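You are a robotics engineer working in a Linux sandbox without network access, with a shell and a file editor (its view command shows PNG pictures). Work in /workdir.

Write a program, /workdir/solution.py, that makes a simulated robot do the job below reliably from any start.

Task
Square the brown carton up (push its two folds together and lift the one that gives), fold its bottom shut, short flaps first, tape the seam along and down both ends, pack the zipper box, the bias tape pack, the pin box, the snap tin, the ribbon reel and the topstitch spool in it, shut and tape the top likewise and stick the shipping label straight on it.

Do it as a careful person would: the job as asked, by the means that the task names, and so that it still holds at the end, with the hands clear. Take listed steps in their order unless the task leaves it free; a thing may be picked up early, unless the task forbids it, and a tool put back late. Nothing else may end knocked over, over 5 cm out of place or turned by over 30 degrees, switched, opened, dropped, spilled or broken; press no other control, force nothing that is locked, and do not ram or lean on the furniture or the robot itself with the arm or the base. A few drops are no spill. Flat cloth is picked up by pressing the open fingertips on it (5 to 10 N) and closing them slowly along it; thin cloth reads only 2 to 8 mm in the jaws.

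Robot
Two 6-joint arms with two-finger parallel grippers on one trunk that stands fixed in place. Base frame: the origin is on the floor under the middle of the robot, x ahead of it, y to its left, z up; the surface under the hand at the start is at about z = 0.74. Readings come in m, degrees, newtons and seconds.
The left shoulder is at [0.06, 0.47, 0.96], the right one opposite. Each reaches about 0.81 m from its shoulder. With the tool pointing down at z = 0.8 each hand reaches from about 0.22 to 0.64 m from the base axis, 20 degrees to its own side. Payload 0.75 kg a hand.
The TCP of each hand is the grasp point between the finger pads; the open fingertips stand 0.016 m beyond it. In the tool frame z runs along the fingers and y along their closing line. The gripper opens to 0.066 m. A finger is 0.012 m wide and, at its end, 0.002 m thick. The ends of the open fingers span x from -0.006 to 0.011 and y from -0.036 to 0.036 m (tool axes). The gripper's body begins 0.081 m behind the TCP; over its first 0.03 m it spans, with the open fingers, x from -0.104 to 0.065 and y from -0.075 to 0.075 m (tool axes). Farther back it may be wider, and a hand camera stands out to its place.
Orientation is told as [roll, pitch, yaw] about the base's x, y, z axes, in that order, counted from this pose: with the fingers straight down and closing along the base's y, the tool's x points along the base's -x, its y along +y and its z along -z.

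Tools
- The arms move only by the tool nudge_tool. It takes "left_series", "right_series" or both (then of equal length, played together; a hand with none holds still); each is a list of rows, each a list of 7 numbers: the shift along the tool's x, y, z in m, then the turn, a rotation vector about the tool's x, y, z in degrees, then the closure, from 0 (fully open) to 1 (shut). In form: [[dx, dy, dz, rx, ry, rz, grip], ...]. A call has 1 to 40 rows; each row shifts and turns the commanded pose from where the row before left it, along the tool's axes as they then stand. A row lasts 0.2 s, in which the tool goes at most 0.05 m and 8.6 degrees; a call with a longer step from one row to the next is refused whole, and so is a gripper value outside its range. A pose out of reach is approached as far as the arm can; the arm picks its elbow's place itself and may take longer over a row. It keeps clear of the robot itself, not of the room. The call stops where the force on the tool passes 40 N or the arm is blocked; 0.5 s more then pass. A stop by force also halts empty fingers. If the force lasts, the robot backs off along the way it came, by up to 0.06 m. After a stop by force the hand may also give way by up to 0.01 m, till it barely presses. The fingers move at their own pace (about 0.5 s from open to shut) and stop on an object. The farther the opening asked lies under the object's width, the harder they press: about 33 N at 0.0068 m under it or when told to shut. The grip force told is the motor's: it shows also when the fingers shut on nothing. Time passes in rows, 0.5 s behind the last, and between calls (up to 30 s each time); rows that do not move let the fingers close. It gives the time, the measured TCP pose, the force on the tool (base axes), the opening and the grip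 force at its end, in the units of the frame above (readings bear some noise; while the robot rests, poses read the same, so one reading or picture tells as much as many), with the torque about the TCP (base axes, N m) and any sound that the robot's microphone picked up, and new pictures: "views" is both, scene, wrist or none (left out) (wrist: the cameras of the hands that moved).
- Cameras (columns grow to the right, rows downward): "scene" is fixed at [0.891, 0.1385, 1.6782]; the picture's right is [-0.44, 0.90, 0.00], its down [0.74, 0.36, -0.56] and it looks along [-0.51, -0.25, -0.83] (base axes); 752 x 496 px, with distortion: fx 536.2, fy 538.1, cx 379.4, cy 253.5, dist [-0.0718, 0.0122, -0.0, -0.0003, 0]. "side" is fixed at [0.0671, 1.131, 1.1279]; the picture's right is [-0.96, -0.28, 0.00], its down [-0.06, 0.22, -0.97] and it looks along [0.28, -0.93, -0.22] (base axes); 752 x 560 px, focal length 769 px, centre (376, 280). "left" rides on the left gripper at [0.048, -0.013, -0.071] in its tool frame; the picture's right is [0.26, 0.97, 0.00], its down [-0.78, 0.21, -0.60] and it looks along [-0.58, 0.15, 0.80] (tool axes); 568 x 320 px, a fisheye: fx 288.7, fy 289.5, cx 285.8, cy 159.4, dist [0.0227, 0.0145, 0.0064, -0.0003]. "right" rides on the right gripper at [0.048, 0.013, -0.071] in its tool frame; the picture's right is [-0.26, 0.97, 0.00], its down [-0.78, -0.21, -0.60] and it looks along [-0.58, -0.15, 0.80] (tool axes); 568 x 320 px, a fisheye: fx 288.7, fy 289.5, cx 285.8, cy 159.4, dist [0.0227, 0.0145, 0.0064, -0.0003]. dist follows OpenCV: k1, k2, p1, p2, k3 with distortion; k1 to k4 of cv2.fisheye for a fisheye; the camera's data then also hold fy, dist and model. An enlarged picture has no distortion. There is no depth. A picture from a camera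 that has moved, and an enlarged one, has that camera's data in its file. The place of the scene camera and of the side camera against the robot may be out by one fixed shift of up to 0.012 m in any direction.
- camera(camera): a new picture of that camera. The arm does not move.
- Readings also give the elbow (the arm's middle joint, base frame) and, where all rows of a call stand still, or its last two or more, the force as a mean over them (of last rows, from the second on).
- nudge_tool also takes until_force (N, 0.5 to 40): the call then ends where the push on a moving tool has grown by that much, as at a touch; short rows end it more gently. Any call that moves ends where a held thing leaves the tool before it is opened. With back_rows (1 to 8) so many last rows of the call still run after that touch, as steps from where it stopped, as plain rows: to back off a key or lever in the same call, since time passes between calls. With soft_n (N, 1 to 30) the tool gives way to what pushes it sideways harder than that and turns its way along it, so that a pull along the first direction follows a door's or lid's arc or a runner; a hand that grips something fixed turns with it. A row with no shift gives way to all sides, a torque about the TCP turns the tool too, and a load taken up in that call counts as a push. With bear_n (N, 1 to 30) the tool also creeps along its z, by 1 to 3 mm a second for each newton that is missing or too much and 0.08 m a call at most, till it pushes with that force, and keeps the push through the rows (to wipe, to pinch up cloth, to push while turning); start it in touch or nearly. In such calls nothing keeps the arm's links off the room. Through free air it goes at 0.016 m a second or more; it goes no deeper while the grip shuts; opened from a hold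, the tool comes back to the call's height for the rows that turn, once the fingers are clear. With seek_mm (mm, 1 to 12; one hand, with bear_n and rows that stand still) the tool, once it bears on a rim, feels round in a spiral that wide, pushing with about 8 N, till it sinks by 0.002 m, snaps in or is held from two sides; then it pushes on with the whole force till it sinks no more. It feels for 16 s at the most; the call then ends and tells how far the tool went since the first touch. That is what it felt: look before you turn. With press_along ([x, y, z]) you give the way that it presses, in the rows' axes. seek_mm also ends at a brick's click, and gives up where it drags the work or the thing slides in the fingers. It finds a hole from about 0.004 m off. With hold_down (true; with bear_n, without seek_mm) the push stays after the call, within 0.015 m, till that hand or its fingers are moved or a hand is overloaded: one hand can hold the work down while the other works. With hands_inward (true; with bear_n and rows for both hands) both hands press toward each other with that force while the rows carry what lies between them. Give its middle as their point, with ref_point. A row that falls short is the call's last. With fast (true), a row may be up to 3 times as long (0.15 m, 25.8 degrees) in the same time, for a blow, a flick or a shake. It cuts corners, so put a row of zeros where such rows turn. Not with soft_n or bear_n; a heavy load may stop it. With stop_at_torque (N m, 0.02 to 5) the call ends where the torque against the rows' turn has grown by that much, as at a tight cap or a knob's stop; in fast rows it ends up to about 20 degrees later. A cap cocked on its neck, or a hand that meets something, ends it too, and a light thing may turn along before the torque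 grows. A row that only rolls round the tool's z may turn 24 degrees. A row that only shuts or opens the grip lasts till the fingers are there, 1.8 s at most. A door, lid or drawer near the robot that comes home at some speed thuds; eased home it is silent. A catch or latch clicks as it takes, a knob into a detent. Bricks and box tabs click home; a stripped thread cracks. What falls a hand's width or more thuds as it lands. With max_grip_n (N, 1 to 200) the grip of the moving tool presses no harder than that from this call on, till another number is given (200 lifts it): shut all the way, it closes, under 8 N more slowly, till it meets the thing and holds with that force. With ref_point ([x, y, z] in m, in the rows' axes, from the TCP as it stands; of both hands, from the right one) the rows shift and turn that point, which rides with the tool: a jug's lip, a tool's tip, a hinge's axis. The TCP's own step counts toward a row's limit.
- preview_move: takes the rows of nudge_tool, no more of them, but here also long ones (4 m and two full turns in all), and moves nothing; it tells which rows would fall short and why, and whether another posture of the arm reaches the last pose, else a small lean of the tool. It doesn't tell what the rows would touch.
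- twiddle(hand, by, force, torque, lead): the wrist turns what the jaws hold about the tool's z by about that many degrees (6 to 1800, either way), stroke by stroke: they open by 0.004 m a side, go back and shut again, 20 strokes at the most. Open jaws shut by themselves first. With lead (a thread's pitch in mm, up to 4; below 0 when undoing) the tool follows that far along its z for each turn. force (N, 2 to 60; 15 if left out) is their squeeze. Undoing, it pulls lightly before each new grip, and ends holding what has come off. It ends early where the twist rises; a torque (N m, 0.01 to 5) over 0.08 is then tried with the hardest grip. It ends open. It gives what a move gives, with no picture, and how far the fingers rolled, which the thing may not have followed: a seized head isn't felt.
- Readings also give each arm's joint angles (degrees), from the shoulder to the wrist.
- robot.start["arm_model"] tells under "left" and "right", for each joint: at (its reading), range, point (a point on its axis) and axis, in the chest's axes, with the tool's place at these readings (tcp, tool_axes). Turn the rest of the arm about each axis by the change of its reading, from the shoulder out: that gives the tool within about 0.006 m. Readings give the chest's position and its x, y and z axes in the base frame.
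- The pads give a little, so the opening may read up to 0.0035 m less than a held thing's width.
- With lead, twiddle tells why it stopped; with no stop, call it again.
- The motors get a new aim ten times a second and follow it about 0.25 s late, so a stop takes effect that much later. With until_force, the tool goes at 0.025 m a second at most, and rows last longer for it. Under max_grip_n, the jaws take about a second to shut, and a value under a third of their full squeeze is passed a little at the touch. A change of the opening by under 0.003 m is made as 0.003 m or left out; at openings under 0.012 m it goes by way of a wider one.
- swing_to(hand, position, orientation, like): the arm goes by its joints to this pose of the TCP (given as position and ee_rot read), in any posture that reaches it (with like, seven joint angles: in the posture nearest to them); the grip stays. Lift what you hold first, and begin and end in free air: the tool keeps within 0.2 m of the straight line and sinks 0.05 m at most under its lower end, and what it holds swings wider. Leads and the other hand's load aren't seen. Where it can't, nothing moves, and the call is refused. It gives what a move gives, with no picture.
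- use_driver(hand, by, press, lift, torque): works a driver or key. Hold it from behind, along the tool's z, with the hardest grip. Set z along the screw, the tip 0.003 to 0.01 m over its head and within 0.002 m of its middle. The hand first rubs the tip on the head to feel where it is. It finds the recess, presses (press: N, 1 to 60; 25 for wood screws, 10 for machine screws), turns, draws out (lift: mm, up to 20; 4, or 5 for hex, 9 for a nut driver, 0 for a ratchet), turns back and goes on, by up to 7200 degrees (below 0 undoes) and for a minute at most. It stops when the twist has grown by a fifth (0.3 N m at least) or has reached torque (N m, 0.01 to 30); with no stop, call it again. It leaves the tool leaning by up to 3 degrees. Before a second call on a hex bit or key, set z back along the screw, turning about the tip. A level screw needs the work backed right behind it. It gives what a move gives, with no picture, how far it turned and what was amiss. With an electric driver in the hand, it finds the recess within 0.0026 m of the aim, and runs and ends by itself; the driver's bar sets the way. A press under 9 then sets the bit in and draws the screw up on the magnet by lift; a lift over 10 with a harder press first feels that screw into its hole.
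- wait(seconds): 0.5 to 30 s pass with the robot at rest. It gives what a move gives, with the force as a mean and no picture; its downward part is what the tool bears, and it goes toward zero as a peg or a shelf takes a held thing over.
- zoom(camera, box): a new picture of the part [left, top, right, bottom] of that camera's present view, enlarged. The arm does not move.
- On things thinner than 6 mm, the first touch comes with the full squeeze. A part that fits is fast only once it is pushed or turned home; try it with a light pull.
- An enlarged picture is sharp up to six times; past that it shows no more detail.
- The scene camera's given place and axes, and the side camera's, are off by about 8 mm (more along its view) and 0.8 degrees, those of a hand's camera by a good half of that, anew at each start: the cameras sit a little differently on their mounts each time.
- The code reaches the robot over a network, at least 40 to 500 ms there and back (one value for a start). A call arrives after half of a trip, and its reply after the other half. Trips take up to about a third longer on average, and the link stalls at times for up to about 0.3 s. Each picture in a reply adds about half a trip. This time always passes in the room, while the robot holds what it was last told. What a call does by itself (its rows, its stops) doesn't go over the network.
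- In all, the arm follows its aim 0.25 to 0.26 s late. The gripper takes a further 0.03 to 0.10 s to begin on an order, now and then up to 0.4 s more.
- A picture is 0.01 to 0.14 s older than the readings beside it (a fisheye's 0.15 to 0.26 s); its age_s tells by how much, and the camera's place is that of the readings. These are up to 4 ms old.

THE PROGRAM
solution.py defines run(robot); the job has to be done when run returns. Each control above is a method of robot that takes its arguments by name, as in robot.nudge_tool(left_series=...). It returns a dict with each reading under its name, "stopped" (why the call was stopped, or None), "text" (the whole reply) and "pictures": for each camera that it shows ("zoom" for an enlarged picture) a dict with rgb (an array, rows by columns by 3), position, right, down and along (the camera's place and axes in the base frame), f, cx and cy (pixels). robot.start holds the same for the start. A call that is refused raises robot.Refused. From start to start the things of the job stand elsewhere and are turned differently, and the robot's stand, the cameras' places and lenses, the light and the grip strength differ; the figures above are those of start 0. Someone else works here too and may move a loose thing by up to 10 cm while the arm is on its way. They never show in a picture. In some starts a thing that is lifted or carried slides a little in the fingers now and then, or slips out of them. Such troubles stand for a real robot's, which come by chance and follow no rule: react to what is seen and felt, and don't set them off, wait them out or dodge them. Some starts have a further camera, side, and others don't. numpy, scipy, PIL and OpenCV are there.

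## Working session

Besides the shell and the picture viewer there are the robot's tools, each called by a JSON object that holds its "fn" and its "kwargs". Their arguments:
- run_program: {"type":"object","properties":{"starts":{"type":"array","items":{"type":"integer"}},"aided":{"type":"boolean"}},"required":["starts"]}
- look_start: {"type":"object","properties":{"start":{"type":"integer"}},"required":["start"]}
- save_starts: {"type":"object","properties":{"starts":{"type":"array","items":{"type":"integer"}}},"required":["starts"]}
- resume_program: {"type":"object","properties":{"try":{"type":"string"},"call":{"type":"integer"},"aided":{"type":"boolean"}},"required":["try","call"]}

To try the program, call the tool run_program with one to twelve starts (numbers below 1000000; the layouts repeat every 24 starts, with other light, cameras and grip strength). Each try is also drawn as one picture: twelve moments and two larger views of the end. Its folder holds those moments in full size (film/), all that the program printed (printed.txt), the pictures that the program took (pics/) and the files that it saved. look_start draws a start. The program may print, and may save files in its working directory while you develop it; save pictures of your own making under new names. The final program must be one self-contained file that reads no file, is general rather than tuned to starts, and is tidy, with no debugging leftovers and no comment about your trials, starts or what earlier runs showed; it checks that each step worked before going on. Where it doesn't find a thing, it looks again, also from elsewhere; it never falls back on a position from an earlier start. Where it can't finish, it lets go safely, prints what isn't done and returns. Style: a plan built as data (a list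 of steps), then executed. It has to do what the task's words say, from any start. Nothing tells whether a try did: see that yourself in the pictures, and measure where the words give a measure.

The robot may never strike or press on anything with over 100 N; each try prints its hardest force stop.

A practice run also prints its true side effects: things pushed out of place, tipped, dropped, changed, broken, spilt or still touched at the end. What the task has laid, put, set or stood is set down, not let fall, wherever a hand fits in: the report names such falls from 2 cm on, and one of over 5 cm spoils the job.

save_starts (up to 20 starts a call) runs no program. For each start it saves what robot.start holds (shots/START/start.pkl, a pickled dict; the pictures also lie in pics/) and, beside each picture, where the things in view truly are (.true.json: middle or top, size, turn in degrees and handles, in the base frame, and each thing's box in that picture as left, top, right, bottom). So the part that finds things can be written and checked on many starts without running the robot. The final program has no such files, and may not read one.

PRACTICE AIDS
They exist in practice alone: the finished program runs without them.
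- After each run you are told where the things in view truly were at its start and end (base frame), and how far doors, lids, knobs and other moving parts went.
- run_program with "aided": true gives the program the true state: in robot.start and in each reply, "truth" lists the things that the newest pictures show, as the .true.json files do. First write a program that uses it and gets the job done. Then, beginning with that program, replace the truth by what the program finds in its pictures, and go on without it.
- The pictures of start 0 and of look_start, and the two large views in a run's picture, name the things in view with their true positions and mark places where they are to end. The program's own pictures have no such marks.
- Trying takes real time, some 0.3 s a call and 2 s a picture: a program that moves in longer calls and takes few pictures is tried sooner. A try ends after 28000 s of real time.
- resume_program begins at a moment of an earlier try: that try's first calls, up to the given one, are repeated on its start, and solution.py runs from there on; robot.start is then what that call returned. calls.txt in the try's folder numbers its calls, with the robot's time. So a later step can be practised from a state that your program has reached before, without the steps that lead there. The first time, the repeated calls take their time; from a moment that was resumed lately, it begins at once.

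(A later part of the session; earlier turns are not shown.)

```bash
cd /workdir; ls dev runs | tail -80; cat solution.py
```

```text
core.py
dbg.py
dry.py
geom.py
harness.py
job.py
lib.py
mont.py
servo_fit.py
st
viz.py
x_crease.py
x_flip.py
x_gun.py
x_gunback.py
x_long.py
x_pack.py
x_short.py
x_tape.py
x_tipup.py
x_yaw.py

runs:
003_start8
004_start8
005_start8
006_start7
007_start23
008_start23
009_start23
010_start23
011_start23
012_start23
013_start23
014_start23
015_start23
016_start23
017_start23
018_start23
019_start23
019_start7
020_start23
021_start23
022_start23
023_start23
024_start23
025_start23
026_start23
027_start23
028_start23
029_start23
030_start23
031_start23
032_start23
033_start23
034_start23
035_start23
036_start23
037_start23
038_start23
039_start23
040_start23
041_start23
042_start23
043_start23
044_start23
045_start23
046_start23
047_start23
048_start23
049_start23
050_start23
051_start23
052_start23
053_start23
054_start23
055_start23
056_start23
057_start23
058_start23
import sys
sys.path.insert(0,'/workdir/dev')
from harness import *
def setup(j):
    j.carton,j.rim=Frame(vec(.4325,-.142,TABLE),-45),UPRIGHT
    j.rig.move(left=(vec(.36,.2,1.0),),right=(j.right.p+Z*.04,)); j.rig.swing(right=(j.carton(0,-.04,.25),attitude(45,10,0)),left=(vec(.36,.24,.98),attitude(-30,0,0)))
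def run(robot):
    drive(robot,[('pack',n) for n in SLOTS]+[('fold_short_flaps',),('crease_short_flaps',),('fold_long_flaps',49),('take_gun',),('tape_seam',),('return_gun',),('stick_label',)],'spread',setup)
```

```bash
cd /workdir; cat dev/core.py
```

```text
import numpy as np
from scipy.spatial.transform import Rotation

# ---------------------------------------------------------------- geometry

X, Y, Z = np.eye(3)
TOOL_DOWN = np.diag([-1.0, 1.0, -1.0])


def vec(*values):
    return np.array(values, float)


def unit(v):
    return np.asarray(v, float) / np.linalg.norm(v)


def rot(vector):
    """Rotation matrix of a rotation vector in degrees."""
    return Rotation.from_rotvec(np.array(vector, float), degrees=True).as_matrix()


def rotvec(matrix):
    return Rotation.from_matrix(matrix).as_rotvec(degrees=True)


def sind(angle):
    return np.sin(np.radians(angle))


def cosd(angle):
    return np.cos(np.radians(angle))


def wrap(angle, period=360.0):
    return (angle + period / 2) % period - period / 2


def attitude(heading, lean, spin=0.0):
    """Tool axes: fingers lean from straight down toward a heading, then spin about themselves.

    Without spin the jaws close across the heading and the camera is on the lower side."""
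    return rot(Z * heading) @ rot(Y * -lean) @ TOOL_DOWN @ rot(Z * spin)


# ---------------------------------------------------------------- arms

SIDES = ('left', 'right')
UPPER_ARM, FOREARM, HAND = vec(0.0595, 0, 0.3), 0.3, 0.2
JOINT_MIN, JOINT_MAX = vec(-170, -104, 6, -174, -104, -174), vec(170, 69, 176, 174, 125, 174)
ROW_SHIFT, ROW_TURN, CALL_ROWS = 0.0495, 8.5, 40
OPENING = 0.066
COMPLIANCE = vec(0, 0.52, 1.25, 2.0, 2.0, 3.0)


class Setback(Exception):
    """A step did not come out as it should."""


def other_wrist(q):
    return q * vec(1, 1, 1, 1, -1, 1) + vec(0, 0, 0, 180, 0, 180)


class Arm:
    """Kinematics of one arm, and a model of how its soft joints trail their command."""

    def __init__(self, side):
        self.side = side
        self.sign = 1.0 if side == 'right' else -1.0
        self.shoulder = vec(0.06, -0.47 * self.sign, 0.96)
        self.way = np.zeros(6)
        self.grip = 0.0
        self.weight, self.weight_at = 0.0, np.zeros(3)

    def read(self, reply):
        self.p = np.array(reply[self.side + '_position'])
        self.R = Rotation.from_euler('xyz', reply[self.side + '_ee_rot'], degrees=True).as_matrix() @ TOOL_DOWN
        self.q = np.delete(np.array(reply[self.side + '_joint angles'], float), 2)
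        self.width = reply[self.side + '_width']
        self.force = np.array(reply[self.side + '_wrist_force'])

    def chain(self, q):
        """Tool pose, joint axes and points on them."""
        waist = rot(Z * self.sign * q[0])
        upper = waist @ rot(Y * q[1])
        elbow = self.shoulder + upper @ UPPER_ARM
        fore = upper @ rot(Y * q[2]) @ rot(Z * self.sign * q[3])
        wrist = elbow + FOREARM * fore[:, 2]
        R = fore @ rot(Y * q[4]) @ rot(Z * self.sign * q[5])
        axes = np.array([self.sign * Z, waist[:, 1], waist[:, 1], self.sign * fore[:, 2], fore[:, 1],
                         self.sign * R[:, 2]])
        points = np.array([self.shoulder, self.shoulder, elbow, wrist, wrist, wrist])
        return wrist + HAND * R[:, 2], R, axes, points

    def joints(self, p, R, near=None):
        """Joint angles for a pose, in the wrist posture nearest to `near`; None if it is too far off."""
        w = p - HAND * R[:, 2] - self.shoulder
        a, b, d = np.linalg.norm(UPPER_ARM), FOREARM, np.linalg.norm(w)
        if d > a + b - 0.001:
            return None
        bend = np.arccos(np.clip((d * d - a * a - b * b) / (2 * a * b), -1, 1))
        rise = np.arctan2(np.hypot(w[0], w[1]), w[2]) - np.arctan2(b * np.sin(bend), a + b * np.cos(bend))
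        waist, crook = np.arctan2(w[1], w[0]), np.arctan2(UPPER_ARM[0], UPPER_ARM[2])
        M = (rot(Z * np.degrees(waist)) @ rot(Y * np.degrees(rise + bend))).T @ R
        q = np.degrees([self.sign * waist, rise - crook, bend + crook, self.sign * np.arctan2(M[1, 2], M[0, 2]),
                        np.arccos(np.clip(M[2, 2], -1, 1)), self.sign * np.arctan2(M[2, 1], -M[2, 0])])
        if near is None:
            return q
        options = [q, other_wrist(q)]
        return min((near + wrap(option - near) for option in options), key=lambda o: np.abs(o - near).sum())

    def lag(self, q, way):
        """How far each joint rests from its command after turning the given way: sag less friction."""
        p, R, axes, points = self.chain(q)
        lever = -np.cross(axes, p - 0.11 * R[:, 2] - points)[:, 2]
        burden = -np.cross(axes, p + R @ self.weight_at - points)[:, 2] * self.weight
        friction = vec(0.22, 0.33 + 1.7 * abs(lever[1]), 0.5, 0.18, 0.28, 0.22)
        return vec(0, 2.4, 1.3, 5.0, 3.0, 0) * lever + COMPLIANCE * burden - way * friction

    def rebase(self):
        """In free air the command follows from the readings."""
        self.goal = (self.p, self.R)
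        self.goal_q = self.joints(self.p, self.R, self.q)
        if self.goal_q is None:
            self.goal_q = self.q
        self.aim = self.chain(self.goal_q - self.lag(self.goal_q, self.way))[:2]

    def command(self, p, R):
        """The pose to ask for, so that the arm comes to the one given."""
        q = self.joints(p, R, self.goal_q)
        if q is None or (q < JOINT_MIN).any() or (q > JOINT_MAX).any():
            raise Setback(f'the {self.side} arm does not reach {np.round(p, 3)}, joints {q}')
        self.way = np.clip(self.way + (q - self.goal_q) / 0.15, -1, 1)
        self.goal, self.goal_q = (p, R), q
        return self.chain(q - self.lag(q, self.way))[:2]


def between(a, b, share):
    return a[0] + (b[0] - a[0]) * share, a[1] @ rot(rotvec(a[1].T @ b[1]) * share)


def row_count(a, b, shift, turn):
    return max(1, int(np.ceil(max(np.linalg.norm(b[0] - a[0]) / shift,
                                  np.linalg.norm(rotvec(a[1].T @ b[1])) / turn) - 1e-6)))


class Rig:
    """Moves both hands through waypoints given in the base frame."""

    def __init__(self, robot):
        self.robot = robot
        self.arms = {side: Arm(side) for side in SIDES}
        self.left, self.right = self.arms['left'], self.arms['right']
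        self.note(robot.start)
        for arm in self.arms.values():
            arm.rebase()

    def note(self, reply):
        self.reply = reply
        for arm in self.arms.values():
            arm.read(reply)

    def call(self, name, **arguments):
        return getattr(self.robot, name)(**arguments)

    def move(self, left=None, right=None, speed=0.2, spin=38.0, free=SIDES, rest=0, **options):
        """Waypoints are (place, axes, closure); None or a missing entry keeps the value before.

        `free` names the hands that end in free air. Returns why the move was stopped, or None."""
        paths = {side: path if isinstance(path, list) else [path]
                 for side, path in zip(SIDES, (left, right)) if path is not None}
        rows = {side: [] for side in paths}
        for index in range(max(map(len, paths.values()))):
            starts, ends = {}, {}
            for side, path in paths.items():
                arm = self.arms[side]
                p, R, grip = (*path[min(index, len(path) - 1)], None, None)[:3]
                starts[side] = arm.goal
                ends[side] = (arm.goal[0] if p is None else p, arm.goal[1] if R is None else R)
                arm.grip = arm.grip if grip is None else float(grip)
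            count = max(row_count(starts[side], ends[side], speed * 0.2, spin * 0.2) for side in paths)
            for step in range(1, count + 1):
                self.add_rows(rows, {side: self.arms[side].command(*between(starts[side], ends[side], step / count))
                                     for side in paths})
        for _ in range(rest):
            self.add_rows(rows, {side: self.arms[side].aim for side in paths})
        for first in range(0, len(rows[next(iter(paths))]), CALL_ROWS):
            series = {side + '_series': rows[side][first:first + CALL_ROWS] for side in paths}
            self.note(self.call('nudge_tool', views='none', **series, **options))
            if self.reply['stopped']:
                break
        for side in paths:
            arm = self.arms[side]
            if self.reply['stopped'] or side in free:
                arm.rebase()
            if self.reply['stopped']:
                arm.aim = (arm.p, arm.R)
        return self.reply['stopped']

    def swing(self, flipped=(), **poses):
        """Takes hands through free air by their joints; `flipped` names those that end with the wrist bent back."""
        ends = {side: self.arms[side].joints(*pose[:2]) for side, pose in poses.items()}
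        if any(q is None for q in ends.values()):
            raise Setback('a hand does not reach its place')
        ends = {side: wrap(other_wrist(q)) if side in flipped else q for side, q in ends.items()}
        count = int(max(np.abs(q - self.arms[side].goal_q).max() for side, q in ends.items()) / 4) + 1
        paths = {side: [(*self.arms[side].chain(between_joints)[:2], (*poses[side], None)[2])
                        for between_joints in np.linspace(self.arms[side].goal_q, q, count + 1)[1:]]
                 for side, q in ends.items()}
        return self.move(**paths, speed=0.24, spin=42)

    def add_rows(self, rows, aims):
        starts = {side: self.arms[side].aim for side in aims}
        count = max(row_count(starts[side], aims[side], ROW_SHIFT, ROW_TURN) for side in aims)
        for side, aim in aims.items():
            arm = self.arms[side]
            for step in range(1, count + 1):
                (p, R), arm.aim = arm.aim, between(starts[side], aim, step / count)
                rows[side].append([*map(float, R.T @ (arm.aim[0] - p)), *map(float, rotvec(R.T @ arm.aim[1])),
                                   arm.grip])

    def settle(self, within=0.002, tries=3, **poses):
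        """Corrects hands in free air until they read close to their poses."""
        for _ in range(tries):
            poses = {side: pose for side, pose in poses.items()
                     if np.linalg.norm(self.arms[side].p - pose[0]) > within}
            if not poses:
                return
            self.move(**poses, rest=1)
```

```bash
cd /workdir; cat dev/job.py; cat dev/harness.py
```

```text
from core import *

# ---------------------------------------------------------------- the things of the job

TABLE = 0.74
TIP = vec(0, 0, 0.016)
HALF_LENGTH, HALF_WIDTH, FLAP = 0.122, 0.087, 0.083
BOTTOM_UP, UPRIGHT = 0.185, 0.101
BENCH, BENCH_YAW = vec(0.435, -0.15, TABLE), -47.0

SIZES = {'zipper box': (0.095, 0.044, 0.028), 'bias tape pack': (0.08, 0.05, 0.022),
         'pin box': (0.072, 0.046, 0.024), 'snap tin': (0.054, 0.054, 0.03),
         'ribbon reel': (0.052, 0.052, 0.028), 'topstitch spool': (0.039, 0.039, 0.056)}
ITEM_GRIP, FULL_GRIP = 12, 200

# Where each item stands in the carton, the hand's lean there and how far off its middle it is held.
SLOTS = {'ribbon reel': (vec(0, 0.047, 0.004), 22, 0), 'bias tape pack': (vec(-0.03, -0.026, 0.008), 5, 0.02),
         'pin box': (vec(0.03, -0.026, 0.008), 5, 0.02), 'zipper box': (vec(0, -0.028, 0.031), 6, 0.018),
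         'topstitch spool': (vec(0, 0.047, 0.032), 18, 0), 'snap tin': (vec(0, -0.022, 0.059), 6, 0)}

GUN_GRIP, GUN_ROLLER, GUN_NOSE = vec(-0.05, -0.017, -0.005), vec(0.141, -0.05, 0), vec(0.153, -0.05, -0.029)
GUN_TO_TOOL = np.diag([1.0, -1.0, -1.0])
GUN_UPRIGHT = rot(Z * -90) @ rot(Y * 90)
GUN_BEARING, GUN_REACH = -8.0, 0.47


def at(place, R, point, grip=None):
    """The waypoint that brings a point of the tool to a place."""
    return place - R @ point, R, grip


def closure(width):
    return float(np.clip(1 - width / OPENING, 0, 1))


def together(poses):
    return {side: [pose[side] for pose in poses] for side in poses[0]}


class Frame:
    """A place and a turn about the vertical."""

    def __init__(self, origin, yaw):
        self.origin, self.yaw, self.R = np.array(origin, float), yaw, rot(Z * yaw)

    def __call__(self, x, y, z):
        return self.origin + self.R @ vec(x, y, z)

    def local(self, point):
        return self.R.T @ (point - self.origin)

    def toward(self, other, share):
        return Frame(self.origin + (other.origin - self.origin) * share, self.yaw + (other.yaw - self.yaw) * share)


class Job:
    def __init__(self, rig, eyes):
        self.rig, self.eyes = rig, eyes
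        self.left, self.right = rig.left, rig.right
        self.carton, self.rim = None, None
        self.roller = GUN_TO_TOOL.T @ (GUN_ROLLER - GUN_GRIP)

    def flap_point(self, across, side, angle, radius, along=0.0, off=0.0):
        """A point on a flap that is folded inward by an angle, `off` beyond its middle plane."""
        half, rim = (HALF_WIDTH, self.rim) if across else (HALF_LENGTH, self.rim - 0.004)
        out = side * (half - radius * sind(angle) - off * cosd(angle))
        height = rim + 0.002 + radius * cosd(angle) - off * sind(angle)
        return self.carton(along, out, height) if across else self.carton(out, along, height)

    # ------------------------------------------------------------ packing

    def hand_over_spot(self):
        wall = self.carton(-HALF_LENGTH - 0.105, 0, 0)
        return wall + self.carton.R @ Y * (0.335 - wall[0]) / self.carton.R[0, 1]

    def pick(self, side, name, item, heading, lean, offset=0.0):
        """Takes an item from the table. Returns how high it is held above its foot."""
        arm, (_, width, height) = self.rig.arms[side], SIZES[name]
        held = min(height + 0.002, 0.85 * height + 0.006)
        R = attitude(heading, lean)
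        place = item.origin + rot(Z * heading) @ X * offset + Z * held
        near = place - R[:, 2] * 0.05
        self.rig.move(**{side: [(vec(near[0], near[1], max(0.9, arm.p[2] - 0.04)), R, 0), (near, R)]})
        self.rig.move(**{side: (place, R)}, speed=0.1)
        self.rig.move(**{side: (None, None, 1)}, rest=4, free=(), max_grip_n=ITEM_GRIP)
        self.rig.move(**{side: (place + Z * 0.07, R)}, free=())
        return held

    def put(self, side, place, R, above):
        arm = self.rig.arms[side]
        over = vec(place[0], place[1], above)
        self.rig.move(**{side: [(over, R), (place + Z * 0.02, R)]}, speed=0.15)
        self.rig.move(**{side: (place - Z * 0.002, R)}, speed=0.06, free=())
        self.rig.move(**{side: (None, None, closure(arm.width + 0.012))}, rest=2, free=())
        self.rig.move(**{side: (over, R)}, speed=0.15)

    def pack(self, name):
        slot, lean, offset = SLOTS[name]
        spot, heading = self.hand_over_spot(), self.carton.yaw + 90
        item = self.eyes.item(name)
        length, width, _ = SIZES[name]
        bearing = np.degrees(np.arctan2(*(item.origin - self.left.shoulder)[1::-1]))
        held = self.pick('left', name, item, bearing if length == width else wrap(item.yaw, 180), 0)
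        self.put('left', spot + Z * held, attitude(heading, 0), 0.9)
        self.rig.move(left=(vec(0.34, 0.28, 0.98), attitude(-30, 0)))
        item = self.eyes.item(name, spot)
        over = (spot + vec(-0.015, -0.03, 0.24), attitude(heading, max(lean, 16)))
        self.rig.move(right=over)
        held = self.pick('right', name, item, heading, max(lean, 9), offset)
        self.rig.move(right=over, free=())
        self.put('right', self.carton(*(slot + vec(0, offset, held))), attitude(heading, lean), 0.98)
        self.carton = self.eyes.carton(self.carton, self.rim)

    # ------------------------------------------------------------ flaps

    def fold_short_flaps(self):
        def poses(angle, lift=0.0):
            lean = np.interp(angle, (0, 90, 120), (38, 28, 18))
            R = {'left': self.carton.R @ attitude(0, lean, -90),
                 'right': self.carton.R @ rot(Y * (lean - 12)) @ attitude(90, 20)}
            return {side: at(self.flap_point(False, end, angle, 0.055) + Z * lift, R[side], TIP, 1)
                    for side, end in (('left', -1), ('right', 1))}

        self.rig.swing(**poses(-35, 0.07))
        self.rig.move(**poses(-35))
        self.rig.move(**together([poses(angle) for angle in (-10, 20, 45, 70, 90, 115)]), speed=0.1, free=())
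        self.rig.move(**together([poses(angle) for angle in (90, 65, 40)] + [poses(30, 0.05)]), speed=0.12)
        self.rig.move(left=(vec(0.34, 0.22, 1.03), attitude(-50, 20)))

    def crease_short_flaps(self):
        """Squeezes each short flap against the inside of its wall, so that it stays down."""
        self.carton = self.eyes.carton(self.carton, self.rim)
        for end in (1, -1):
            def jaws(inside, height, width):
                place = self.carton(end * (0.12 - inside + width / 2), 0.012, self.rim + height)
                return at(place, self.carton.R @ attitude(90, 12), TIP, closure(width))

            self.rig.move(right=jaws(0.045, 0.075, OPENING))
            self.rig.move(right=jaws(0.045, -0.035, OPENING), speed=0.08, free=())
            self.rig.move(right=[jaws(width / 2 + 0.001, -0.035, width) for width in (0.05, 0.04, 0.03, 0.02, 0.012)],
                          speed=0.02, rest=3, free=(), max_grip_n=FULL_GRIP)
            self.rig.move(right=jaws(0.04, -0.035, OPENING), rest=2, free=())
            self.rig.move(right=jaws(0.04, 0.11, OPENING), speed=0.12)

    def fold_long_flaps(self, spread):
        """The right hand holds the near flap while the left folds the far one; the left then holds both down."""
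        def far(angle, lead=0.004, lift=0.0):
            R = self.carton.R @ rot(X * np.interp(angle, (-40, 20), (-25, 0))) @ attitude(-13, 40)
            return at(self.flap_point(True, 1, angle, 0.065, -0.03, lead) + Z * lift, R, TIP, 1)

        def near(angle, lead=0.004, lift=0.0):
            R = self.carton.R @ attitude(105, np.interp(angle, (-30, 90), (32, 45)), 90)
            return at(self.flap_point(True, -1, angle, 0.062, 0.035, lead) + Z * lift, R, TIP, 1)

        def hold(y, height, grip):
            return self.carton(-0.015, y, self.rim + height), self.carton.R @ attitude(90, 0, 90), grip

        def outside(angle, gap, lift=0.0):
            edge = self.flap_point(True, 1, angle, FLAP, -0.03)
            return at(edge + self.carton.R @ vec(0, gap - 0.002, lift - 0.022), far(angle)[1], TIP, 1)

        self.carton = self.eyes.carton(self.carton, self.rim)
        reach = HALF_WIDTH + FLAP * sind(spread)
        depth = FLAP * cosd(spread) - 0.008
        self.rig.swing(left=outside(-spread, 0.025, 0.07), right=hold(0.012 - reach, 0.125, 0))
        self.rig.move(left=outside(-spread, 0.025), right=hold(0.012 - reach, depth, 0), speed=0.1)
        self.rig.move(left=[outside(-spread * share, -0.008 * (share < 1)) for share in (1, 0.6, 0.3, 0)],
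                      right=[hold(0.033 - HALF_WIDTH - FLAP * sind(spread * share) + 0.008 * (share < 1),
                                  depth + (0.062 - depth) * (1 - share), 0) for share in (1, 0.6, 0.3, 0)],
                      speed=0.06, free=())
        self.rig.move(right=[hold(0.02 - HALF_WIDTH, 0.06, 0.5), hold(-HALF_WIDTH, 0.058, 1)], speed=0.04, rest=3, free=())
        self.eyes.peek('pinched')
        self.rig.move(left=[far(angle) for angle in (20, 40, 60, 75, 90)] + [far(90, 0.024)], speed=0.1, free=())
        self.rig.move(right=hold(-HALF_WIDTH, 0.058, 0.3), rest=2, free=())
        self.rig.move(right=hold(-HALF_WIDTH - 0.01, 0.125, 0.3))
        self.eyes.peek('far')
        self.rig.swing(right=near(-50, -0.03, 0.085))
        self.rig.move(right=near(-50, -0.03, 0.02))
        self.rig.move(right=[near(angle) for angle in (-30, 0, 20, 40, 60, 75, 90)] + [near(90, 0.016)],
                      speed=0.1, free=())
        self.carton = self.eyes.carton(self.carton, self.rim)
        R = far(90)[1]
        self.rig.move(left=[far(90, -0.004), at(self.carton(-0.04, 0, self.rim + 0.009), R, TIP, 0)],
                      speed=0.05, rest=2, free=())
        self.rig.move(left=at(self.carton(-0.04, 0, self.rim - 0.02), R, TIP, 0), speed=0.05, free=())
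        self.rig.move(right=[near(angle, -0.004) for angle in (70, 40, 0)])
        self.eyes.peek('held')

    # ------------------------------------------------------------ tape

    def gun_path(self):
        """From lying in its place to standing on its nose: turned toward the arm, then rolled up."""
        def nose_down(place, G):
            return vec(place[0], place[1], TABLE + (G @ (GUN_GRIP - GUN_NOSE))[2]), G @ GUN_TO_TOOL

        start, end = self.gun(*GUN_GRIP), self.right.shoulder + rot(Z * GUN_BEARING) @ X * GUN_REACH
        turn = 180 + GUN_BEARING - self.gun.yaw
        turning = [nose_down(start + (end - start) * share - Y * 0.05 * np.sin(np.pi * share),
                             rot(Z * (self.gun.yaw + share * turn)) @ rot(Y * min(3, 12 * share)))
                   for share in np.linspace(0, 1, 13)]
        rolling = [nose_down(end, rot(Z * (180 + GUN_BEARING)) @ rot(Y * pitch)) for pitch in np.linspace(3, 90, 12)]
        return turning, rolling

    def take_gun(self):
        self.gun = self.eyes.gun()
        place, R = self.gun(*GUN_GRIP), self.gun.R @ GUN_TO_TOOL
        self.rig.move(right=(self.right.p + vec(0.02, -0.1, 0.04),))
        self.rig.swing(right=(place + Z * 0.12, R, 0))
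        self.rig.move(right=(place + Z * 0.06, R))
        self.rig.move(right=(place, R), speed=0.08)
        self.rig.settle(right=(place, R))
        self.rig.move(right=(None, None, 1), rest=4, free=(), max_grip_n=FULL_GRIP)
        turning, rolling = self.gun_path()
        self.rig.move(right=turning[1:], speed=0.15, free=())
        self.right.weight, self.right.weight_at = 0.6, vec(0.07, -0.02, 0)
        self.rig.move(right=rolling[1:], speed=0.15, spin=35, free=())
        self.rig.move(right=(rolling[-1][0] + Z * (self.rim - 0.08),), speed=0.15, free=())

    def return_gun(self):
        turning, rolling = self.gun_path()
        place, R = rolling[-1]
        self.rig.move(right=[(vec(0.43, -0.25, TABLE + self.rim + 0.26),), (place + Z * (self.rim - 0.03), R),
                             (place + Z * 0.02, R)], speed=0.15, free=())
        self.rig.move(right=[(p + Z * 0.002, R) for p, R in rolling[::-1]], speed=0.15, spin=35, free=())
        self.right.weight = 0.0
        self.rig.move(right=turning[-2::-1], speed=0.15, free=())
        self.rig.move(right=(None, None, 0), rest=3, free=())
        self.rig.move(right=(self.right.goal[0] + Z * 0.12,))

    def roll(self, x, z, pitch, y=0.0):
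        """The roller's middle at a place by the carton's top face, the gun pitched forward by an angle."""
        G = self.carton.R @ rot(Y * pitch) @ GUN_UPRIGHT
        return at(self.carton(x, y, self.rim + 0.004 + z), G @ GUN_TO_TOOL, self.roller)

    def tape_seam(self):
        rig = self.rig
        rig.move(right=[self.roll(0.2, -0.04, 0, -0.08), self.roll(0.17, -0.05, 20), self.roll(0.16, -0.055, 45)],
                 speed=0.12, free=())
        self.roller = self.eyes.roller(self.roller)
        rig.move(right=[self.roll(0.113, -0.055, 45), self.roll(0.113, -0.005, 45)], speed=0.04, free=())
        self.eyes.peek('wall')
        rig.move(right=[self.roll(0.12, 0.002, 45), self.roll(0.115, 0.004, 40), self.roll(0.09, 0.002, 20),
                        self.roll(0.02, 0, -12)], speed=0.04, free=())
        self.eyes.peek('half')
        R = self.carton.R @ attitude(-53, 50)
        rig.move(left=[at(self.carton(-0.05, 0, self.rim + 0.045), self.left.goal[1], TIP, 0),
                       at(self.carton(-0.04, 0.06, self.rim + 0.045), R, TIP, 1)], speed=0.08)
        rig.move(left=at(self.carton(-0.02, 0.062, self.rim - 0.036), R, TIP, 1), speed=0.05, free=())
        rig.move(right=[self.roll(-0.05, -0.007, -25), self.roll(-0.1, -0.009, -42)], speed=0.04, free=())
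        self.eyes.peek('end')
        rig.move(right=[self.roll(-0.115, -0.009, -52), self.roll(-0.12, -0.013, -58), self.roll(-0.108, -0.025, -60),
                        self.roll(-0.104, -0.06, -60)], speed=0.03, free=())
        self.eyes.peek('leg')
        rig.move(right=[self.roll(-0.108, -0.06, -45), self.roll(-0.155, -0.055, -35), self.roll(-0.17, 0.1, -10)],
                 speed=0.08, free=())
        rig.move(left=[at(self.carton(-0.02, 0.07, self.rim + 0.06), R, TIP, 1), (vec(0.42, 0.25, 1.05), R)], speed=0.15)

    # ------------------------------------------------------------ label

    def stick_label(self):
        rig = self.rig
        label = self.eyes.label()
        R = attitude(label.yaw, 72, 90)
        edge = label(-0.057, 0, 0)
        rig.swing(left=(edge - R[:, 2] * 0.06 + Z * 0.05, R, 0.55))
        rig.move(left=(label(-0.085, 0, 0.008), R))
        rig.call('camera', camera='left')
        rig.move(left=(label(-0.055, 0, 0.003), R), speed=0.06)
        rig.call('camera', camera='left')
        rig.move(left=(None, None, 1), rest=4, free=(), max_grip_n=FULL_GRIP)
        self.eyes.peek('label', edge, 'left')
        for place in (label(-0.055, 0, 0.03), label(-0.045, 0, 0.07), label(-0.045, 0, 0.14)):
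            rig.move(left=(place, R), speed=0.05, free=())
            self.eyes.peek('peel', edge, 'left')
        self.carton = self.eyes.carton(self.carton, self.rim)
        R = self.carton.R @ attitude(0, 72, 90)
        rig.move(left=(self.carton(-0.055, 0.036, self.rim + 0.09), R), speed=0.12)
        self.eyes.peek('over', None, 'left')
"""dev loader: truth eyes, per-step pickles"""
import sys,os,pickle,traceback
sys.path.insert(0,'/workdir/dev')
from dbg import *
import dbg, job
from job import *
class Cheat:
    def __init__(s,rig): s.rig=rig; s.dry=hasattr(rig.robot,'adopt')
    def look(s,P,size=.3):
        if not s.dry: s.rig.snap(P,size,say=False)
    def item(s,name,near=None):
        if near is not None:
            if s.dry: return Frame(near,43)
            s.look(near,.2)
        t=s.rig.T[name]; p=vec(*t['centre'][:2],TABLE)
        if near is not None and np.linalg.norm(p-near)>.05: print('   not seen',name); p=near
        return Frame(p,t['yaw'])
    def carton(s,old,rim):
        if s.dry: return old
        s.look(old.origin+Z*rim); b=s.rig; b.say(); t=b.T['brown carton']; C=rot(Z*t['yaw'])
        f=Frame(np.array(t['centre'])*vec(1,1,0)+C@vec(0,.087 if t['centre'][2]>.85 else -.087,TABLE),t['yaw'])
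        print('   carton',f_(f.origin*1000),f.yaw,' '.join(n[:3]+'('+f_(f.local(np.array(t['centre']))*1000)+' t%d)'%t['tilt'] for n,t in b.Tnow.items() if n in SIZES and np.abs(f.local(np.array(t['centre']))).max()<.12))
        return f
    def gun(s):
        s.look(vec(.48,-.5,.77)); t=s.rig.T['red tape gun']; return Frame(vec(*t['centre'][:2],.769),t['yaw'])
    def label(s):
        t=s.rig.T['shipping label']; return Frame(t['centre'],t['yaw']+90)
    def roller(s,guess):
        if s.dry: return guess
        s.look(s.rig.right.p-Z*.1,.25); return gun_in_tool(s.rig,GUN_TO_TOOL)[1]
    def peek(s,tag,P=None,cam=None):
        if s.dry: return
        b=s.rig; b.rep('left',tag,None,TIP); j=b.job
        if b.right.weight: print('      roller',f_((j.carton.local(b.right.p+b.right.R@j.roller)-Z*(j.rim+.004))*1000),end=' ')
        b.rep('right','',None,j.roller if b.right.weight else TIP)
        b.snap(j.carton.origin+Z*j.rim if P is None else P,.2)
        if cam: b.call('camera',camera=cam)
        if 'shipping label' in b.Tnow and cam: print('     ',b.Tnow['shipping label'])
def drive(robot,steps,state=None,setup=None):
    if state and state.endswith('.pkl'):
        d=pickle.load(open('/workdir/runs/'+state,'rb')); b=DRig.__new__(DRig); b.__dict__.update(d['rig']); b.robot=robot
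        if hasattr(robot,'adopt'): robot.adopt(b)
        elif 'left_position' in robot.start: b.note(robot.start)
        j=Job(b,Cheat(b)); j.__dict__.update(d['job'])
    else:
        b=dbg.begin(robot,state); j=Job(b,Cheat(b))
    b.job=j
    if setup: setup(j)
    for k,(name,*args) in enumerate(steps):
        print(f'== {name} {args} call {b.n} t={b.reply.get("t",0):.0f}')
        if j.eyes.dry: scene(j,name)
        try: getattr(j,name)(*args)
        except Exception: traceback.print_exc(limit=-3,file=sys.stdout); return
        if not j.eyes.dry:
            pickle.dump(dict(rig={k:v for k,v in b.__dict__.items() if k not in('robot','reply','job')},job={k:v for k,v in j.__dict__.items() if k not in('rig','eyes','left','right')}),open(f's{b.n}.pkl','wb'))
    print('== end call',b.n)
def scene(j,name):
    geom.OBST.clear(); geom.PAY.clear(); f=j.carton
    if name in('tape_seam','return_gun'): geom.PAY['right']=(geom.GUN-GUN_GRIP)@GUN_TO_TOOL
    if f is None or j.rim is None: return
    h=j.rim/2
    if name in('pack','crease_short_flaps','fold_short_flaps'):
        obst(**{f'w{s}':(f(0,s*.087,h),(.12,.002,h),f.R) for s in(1,-1)})
    else: obst(box=(f(0,0,h),(.124,.089,h),f.R))
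    if name=='pack': obst(**{f'e{s}':(f(s*.122,0,.092),(.002,.083,.092),f.R) for s in(1,-1)})
    if name in('pack','crease_short_flaps','fold_short_flaps'):
        a=-49 if j.rim<.15 else 0
        obst(**{f'f{s}':(j.flap_point(True,s,a,.0415),(.12,.002,.0415),f.R@rot(X*s*a)) for s in(1,-1)})
```

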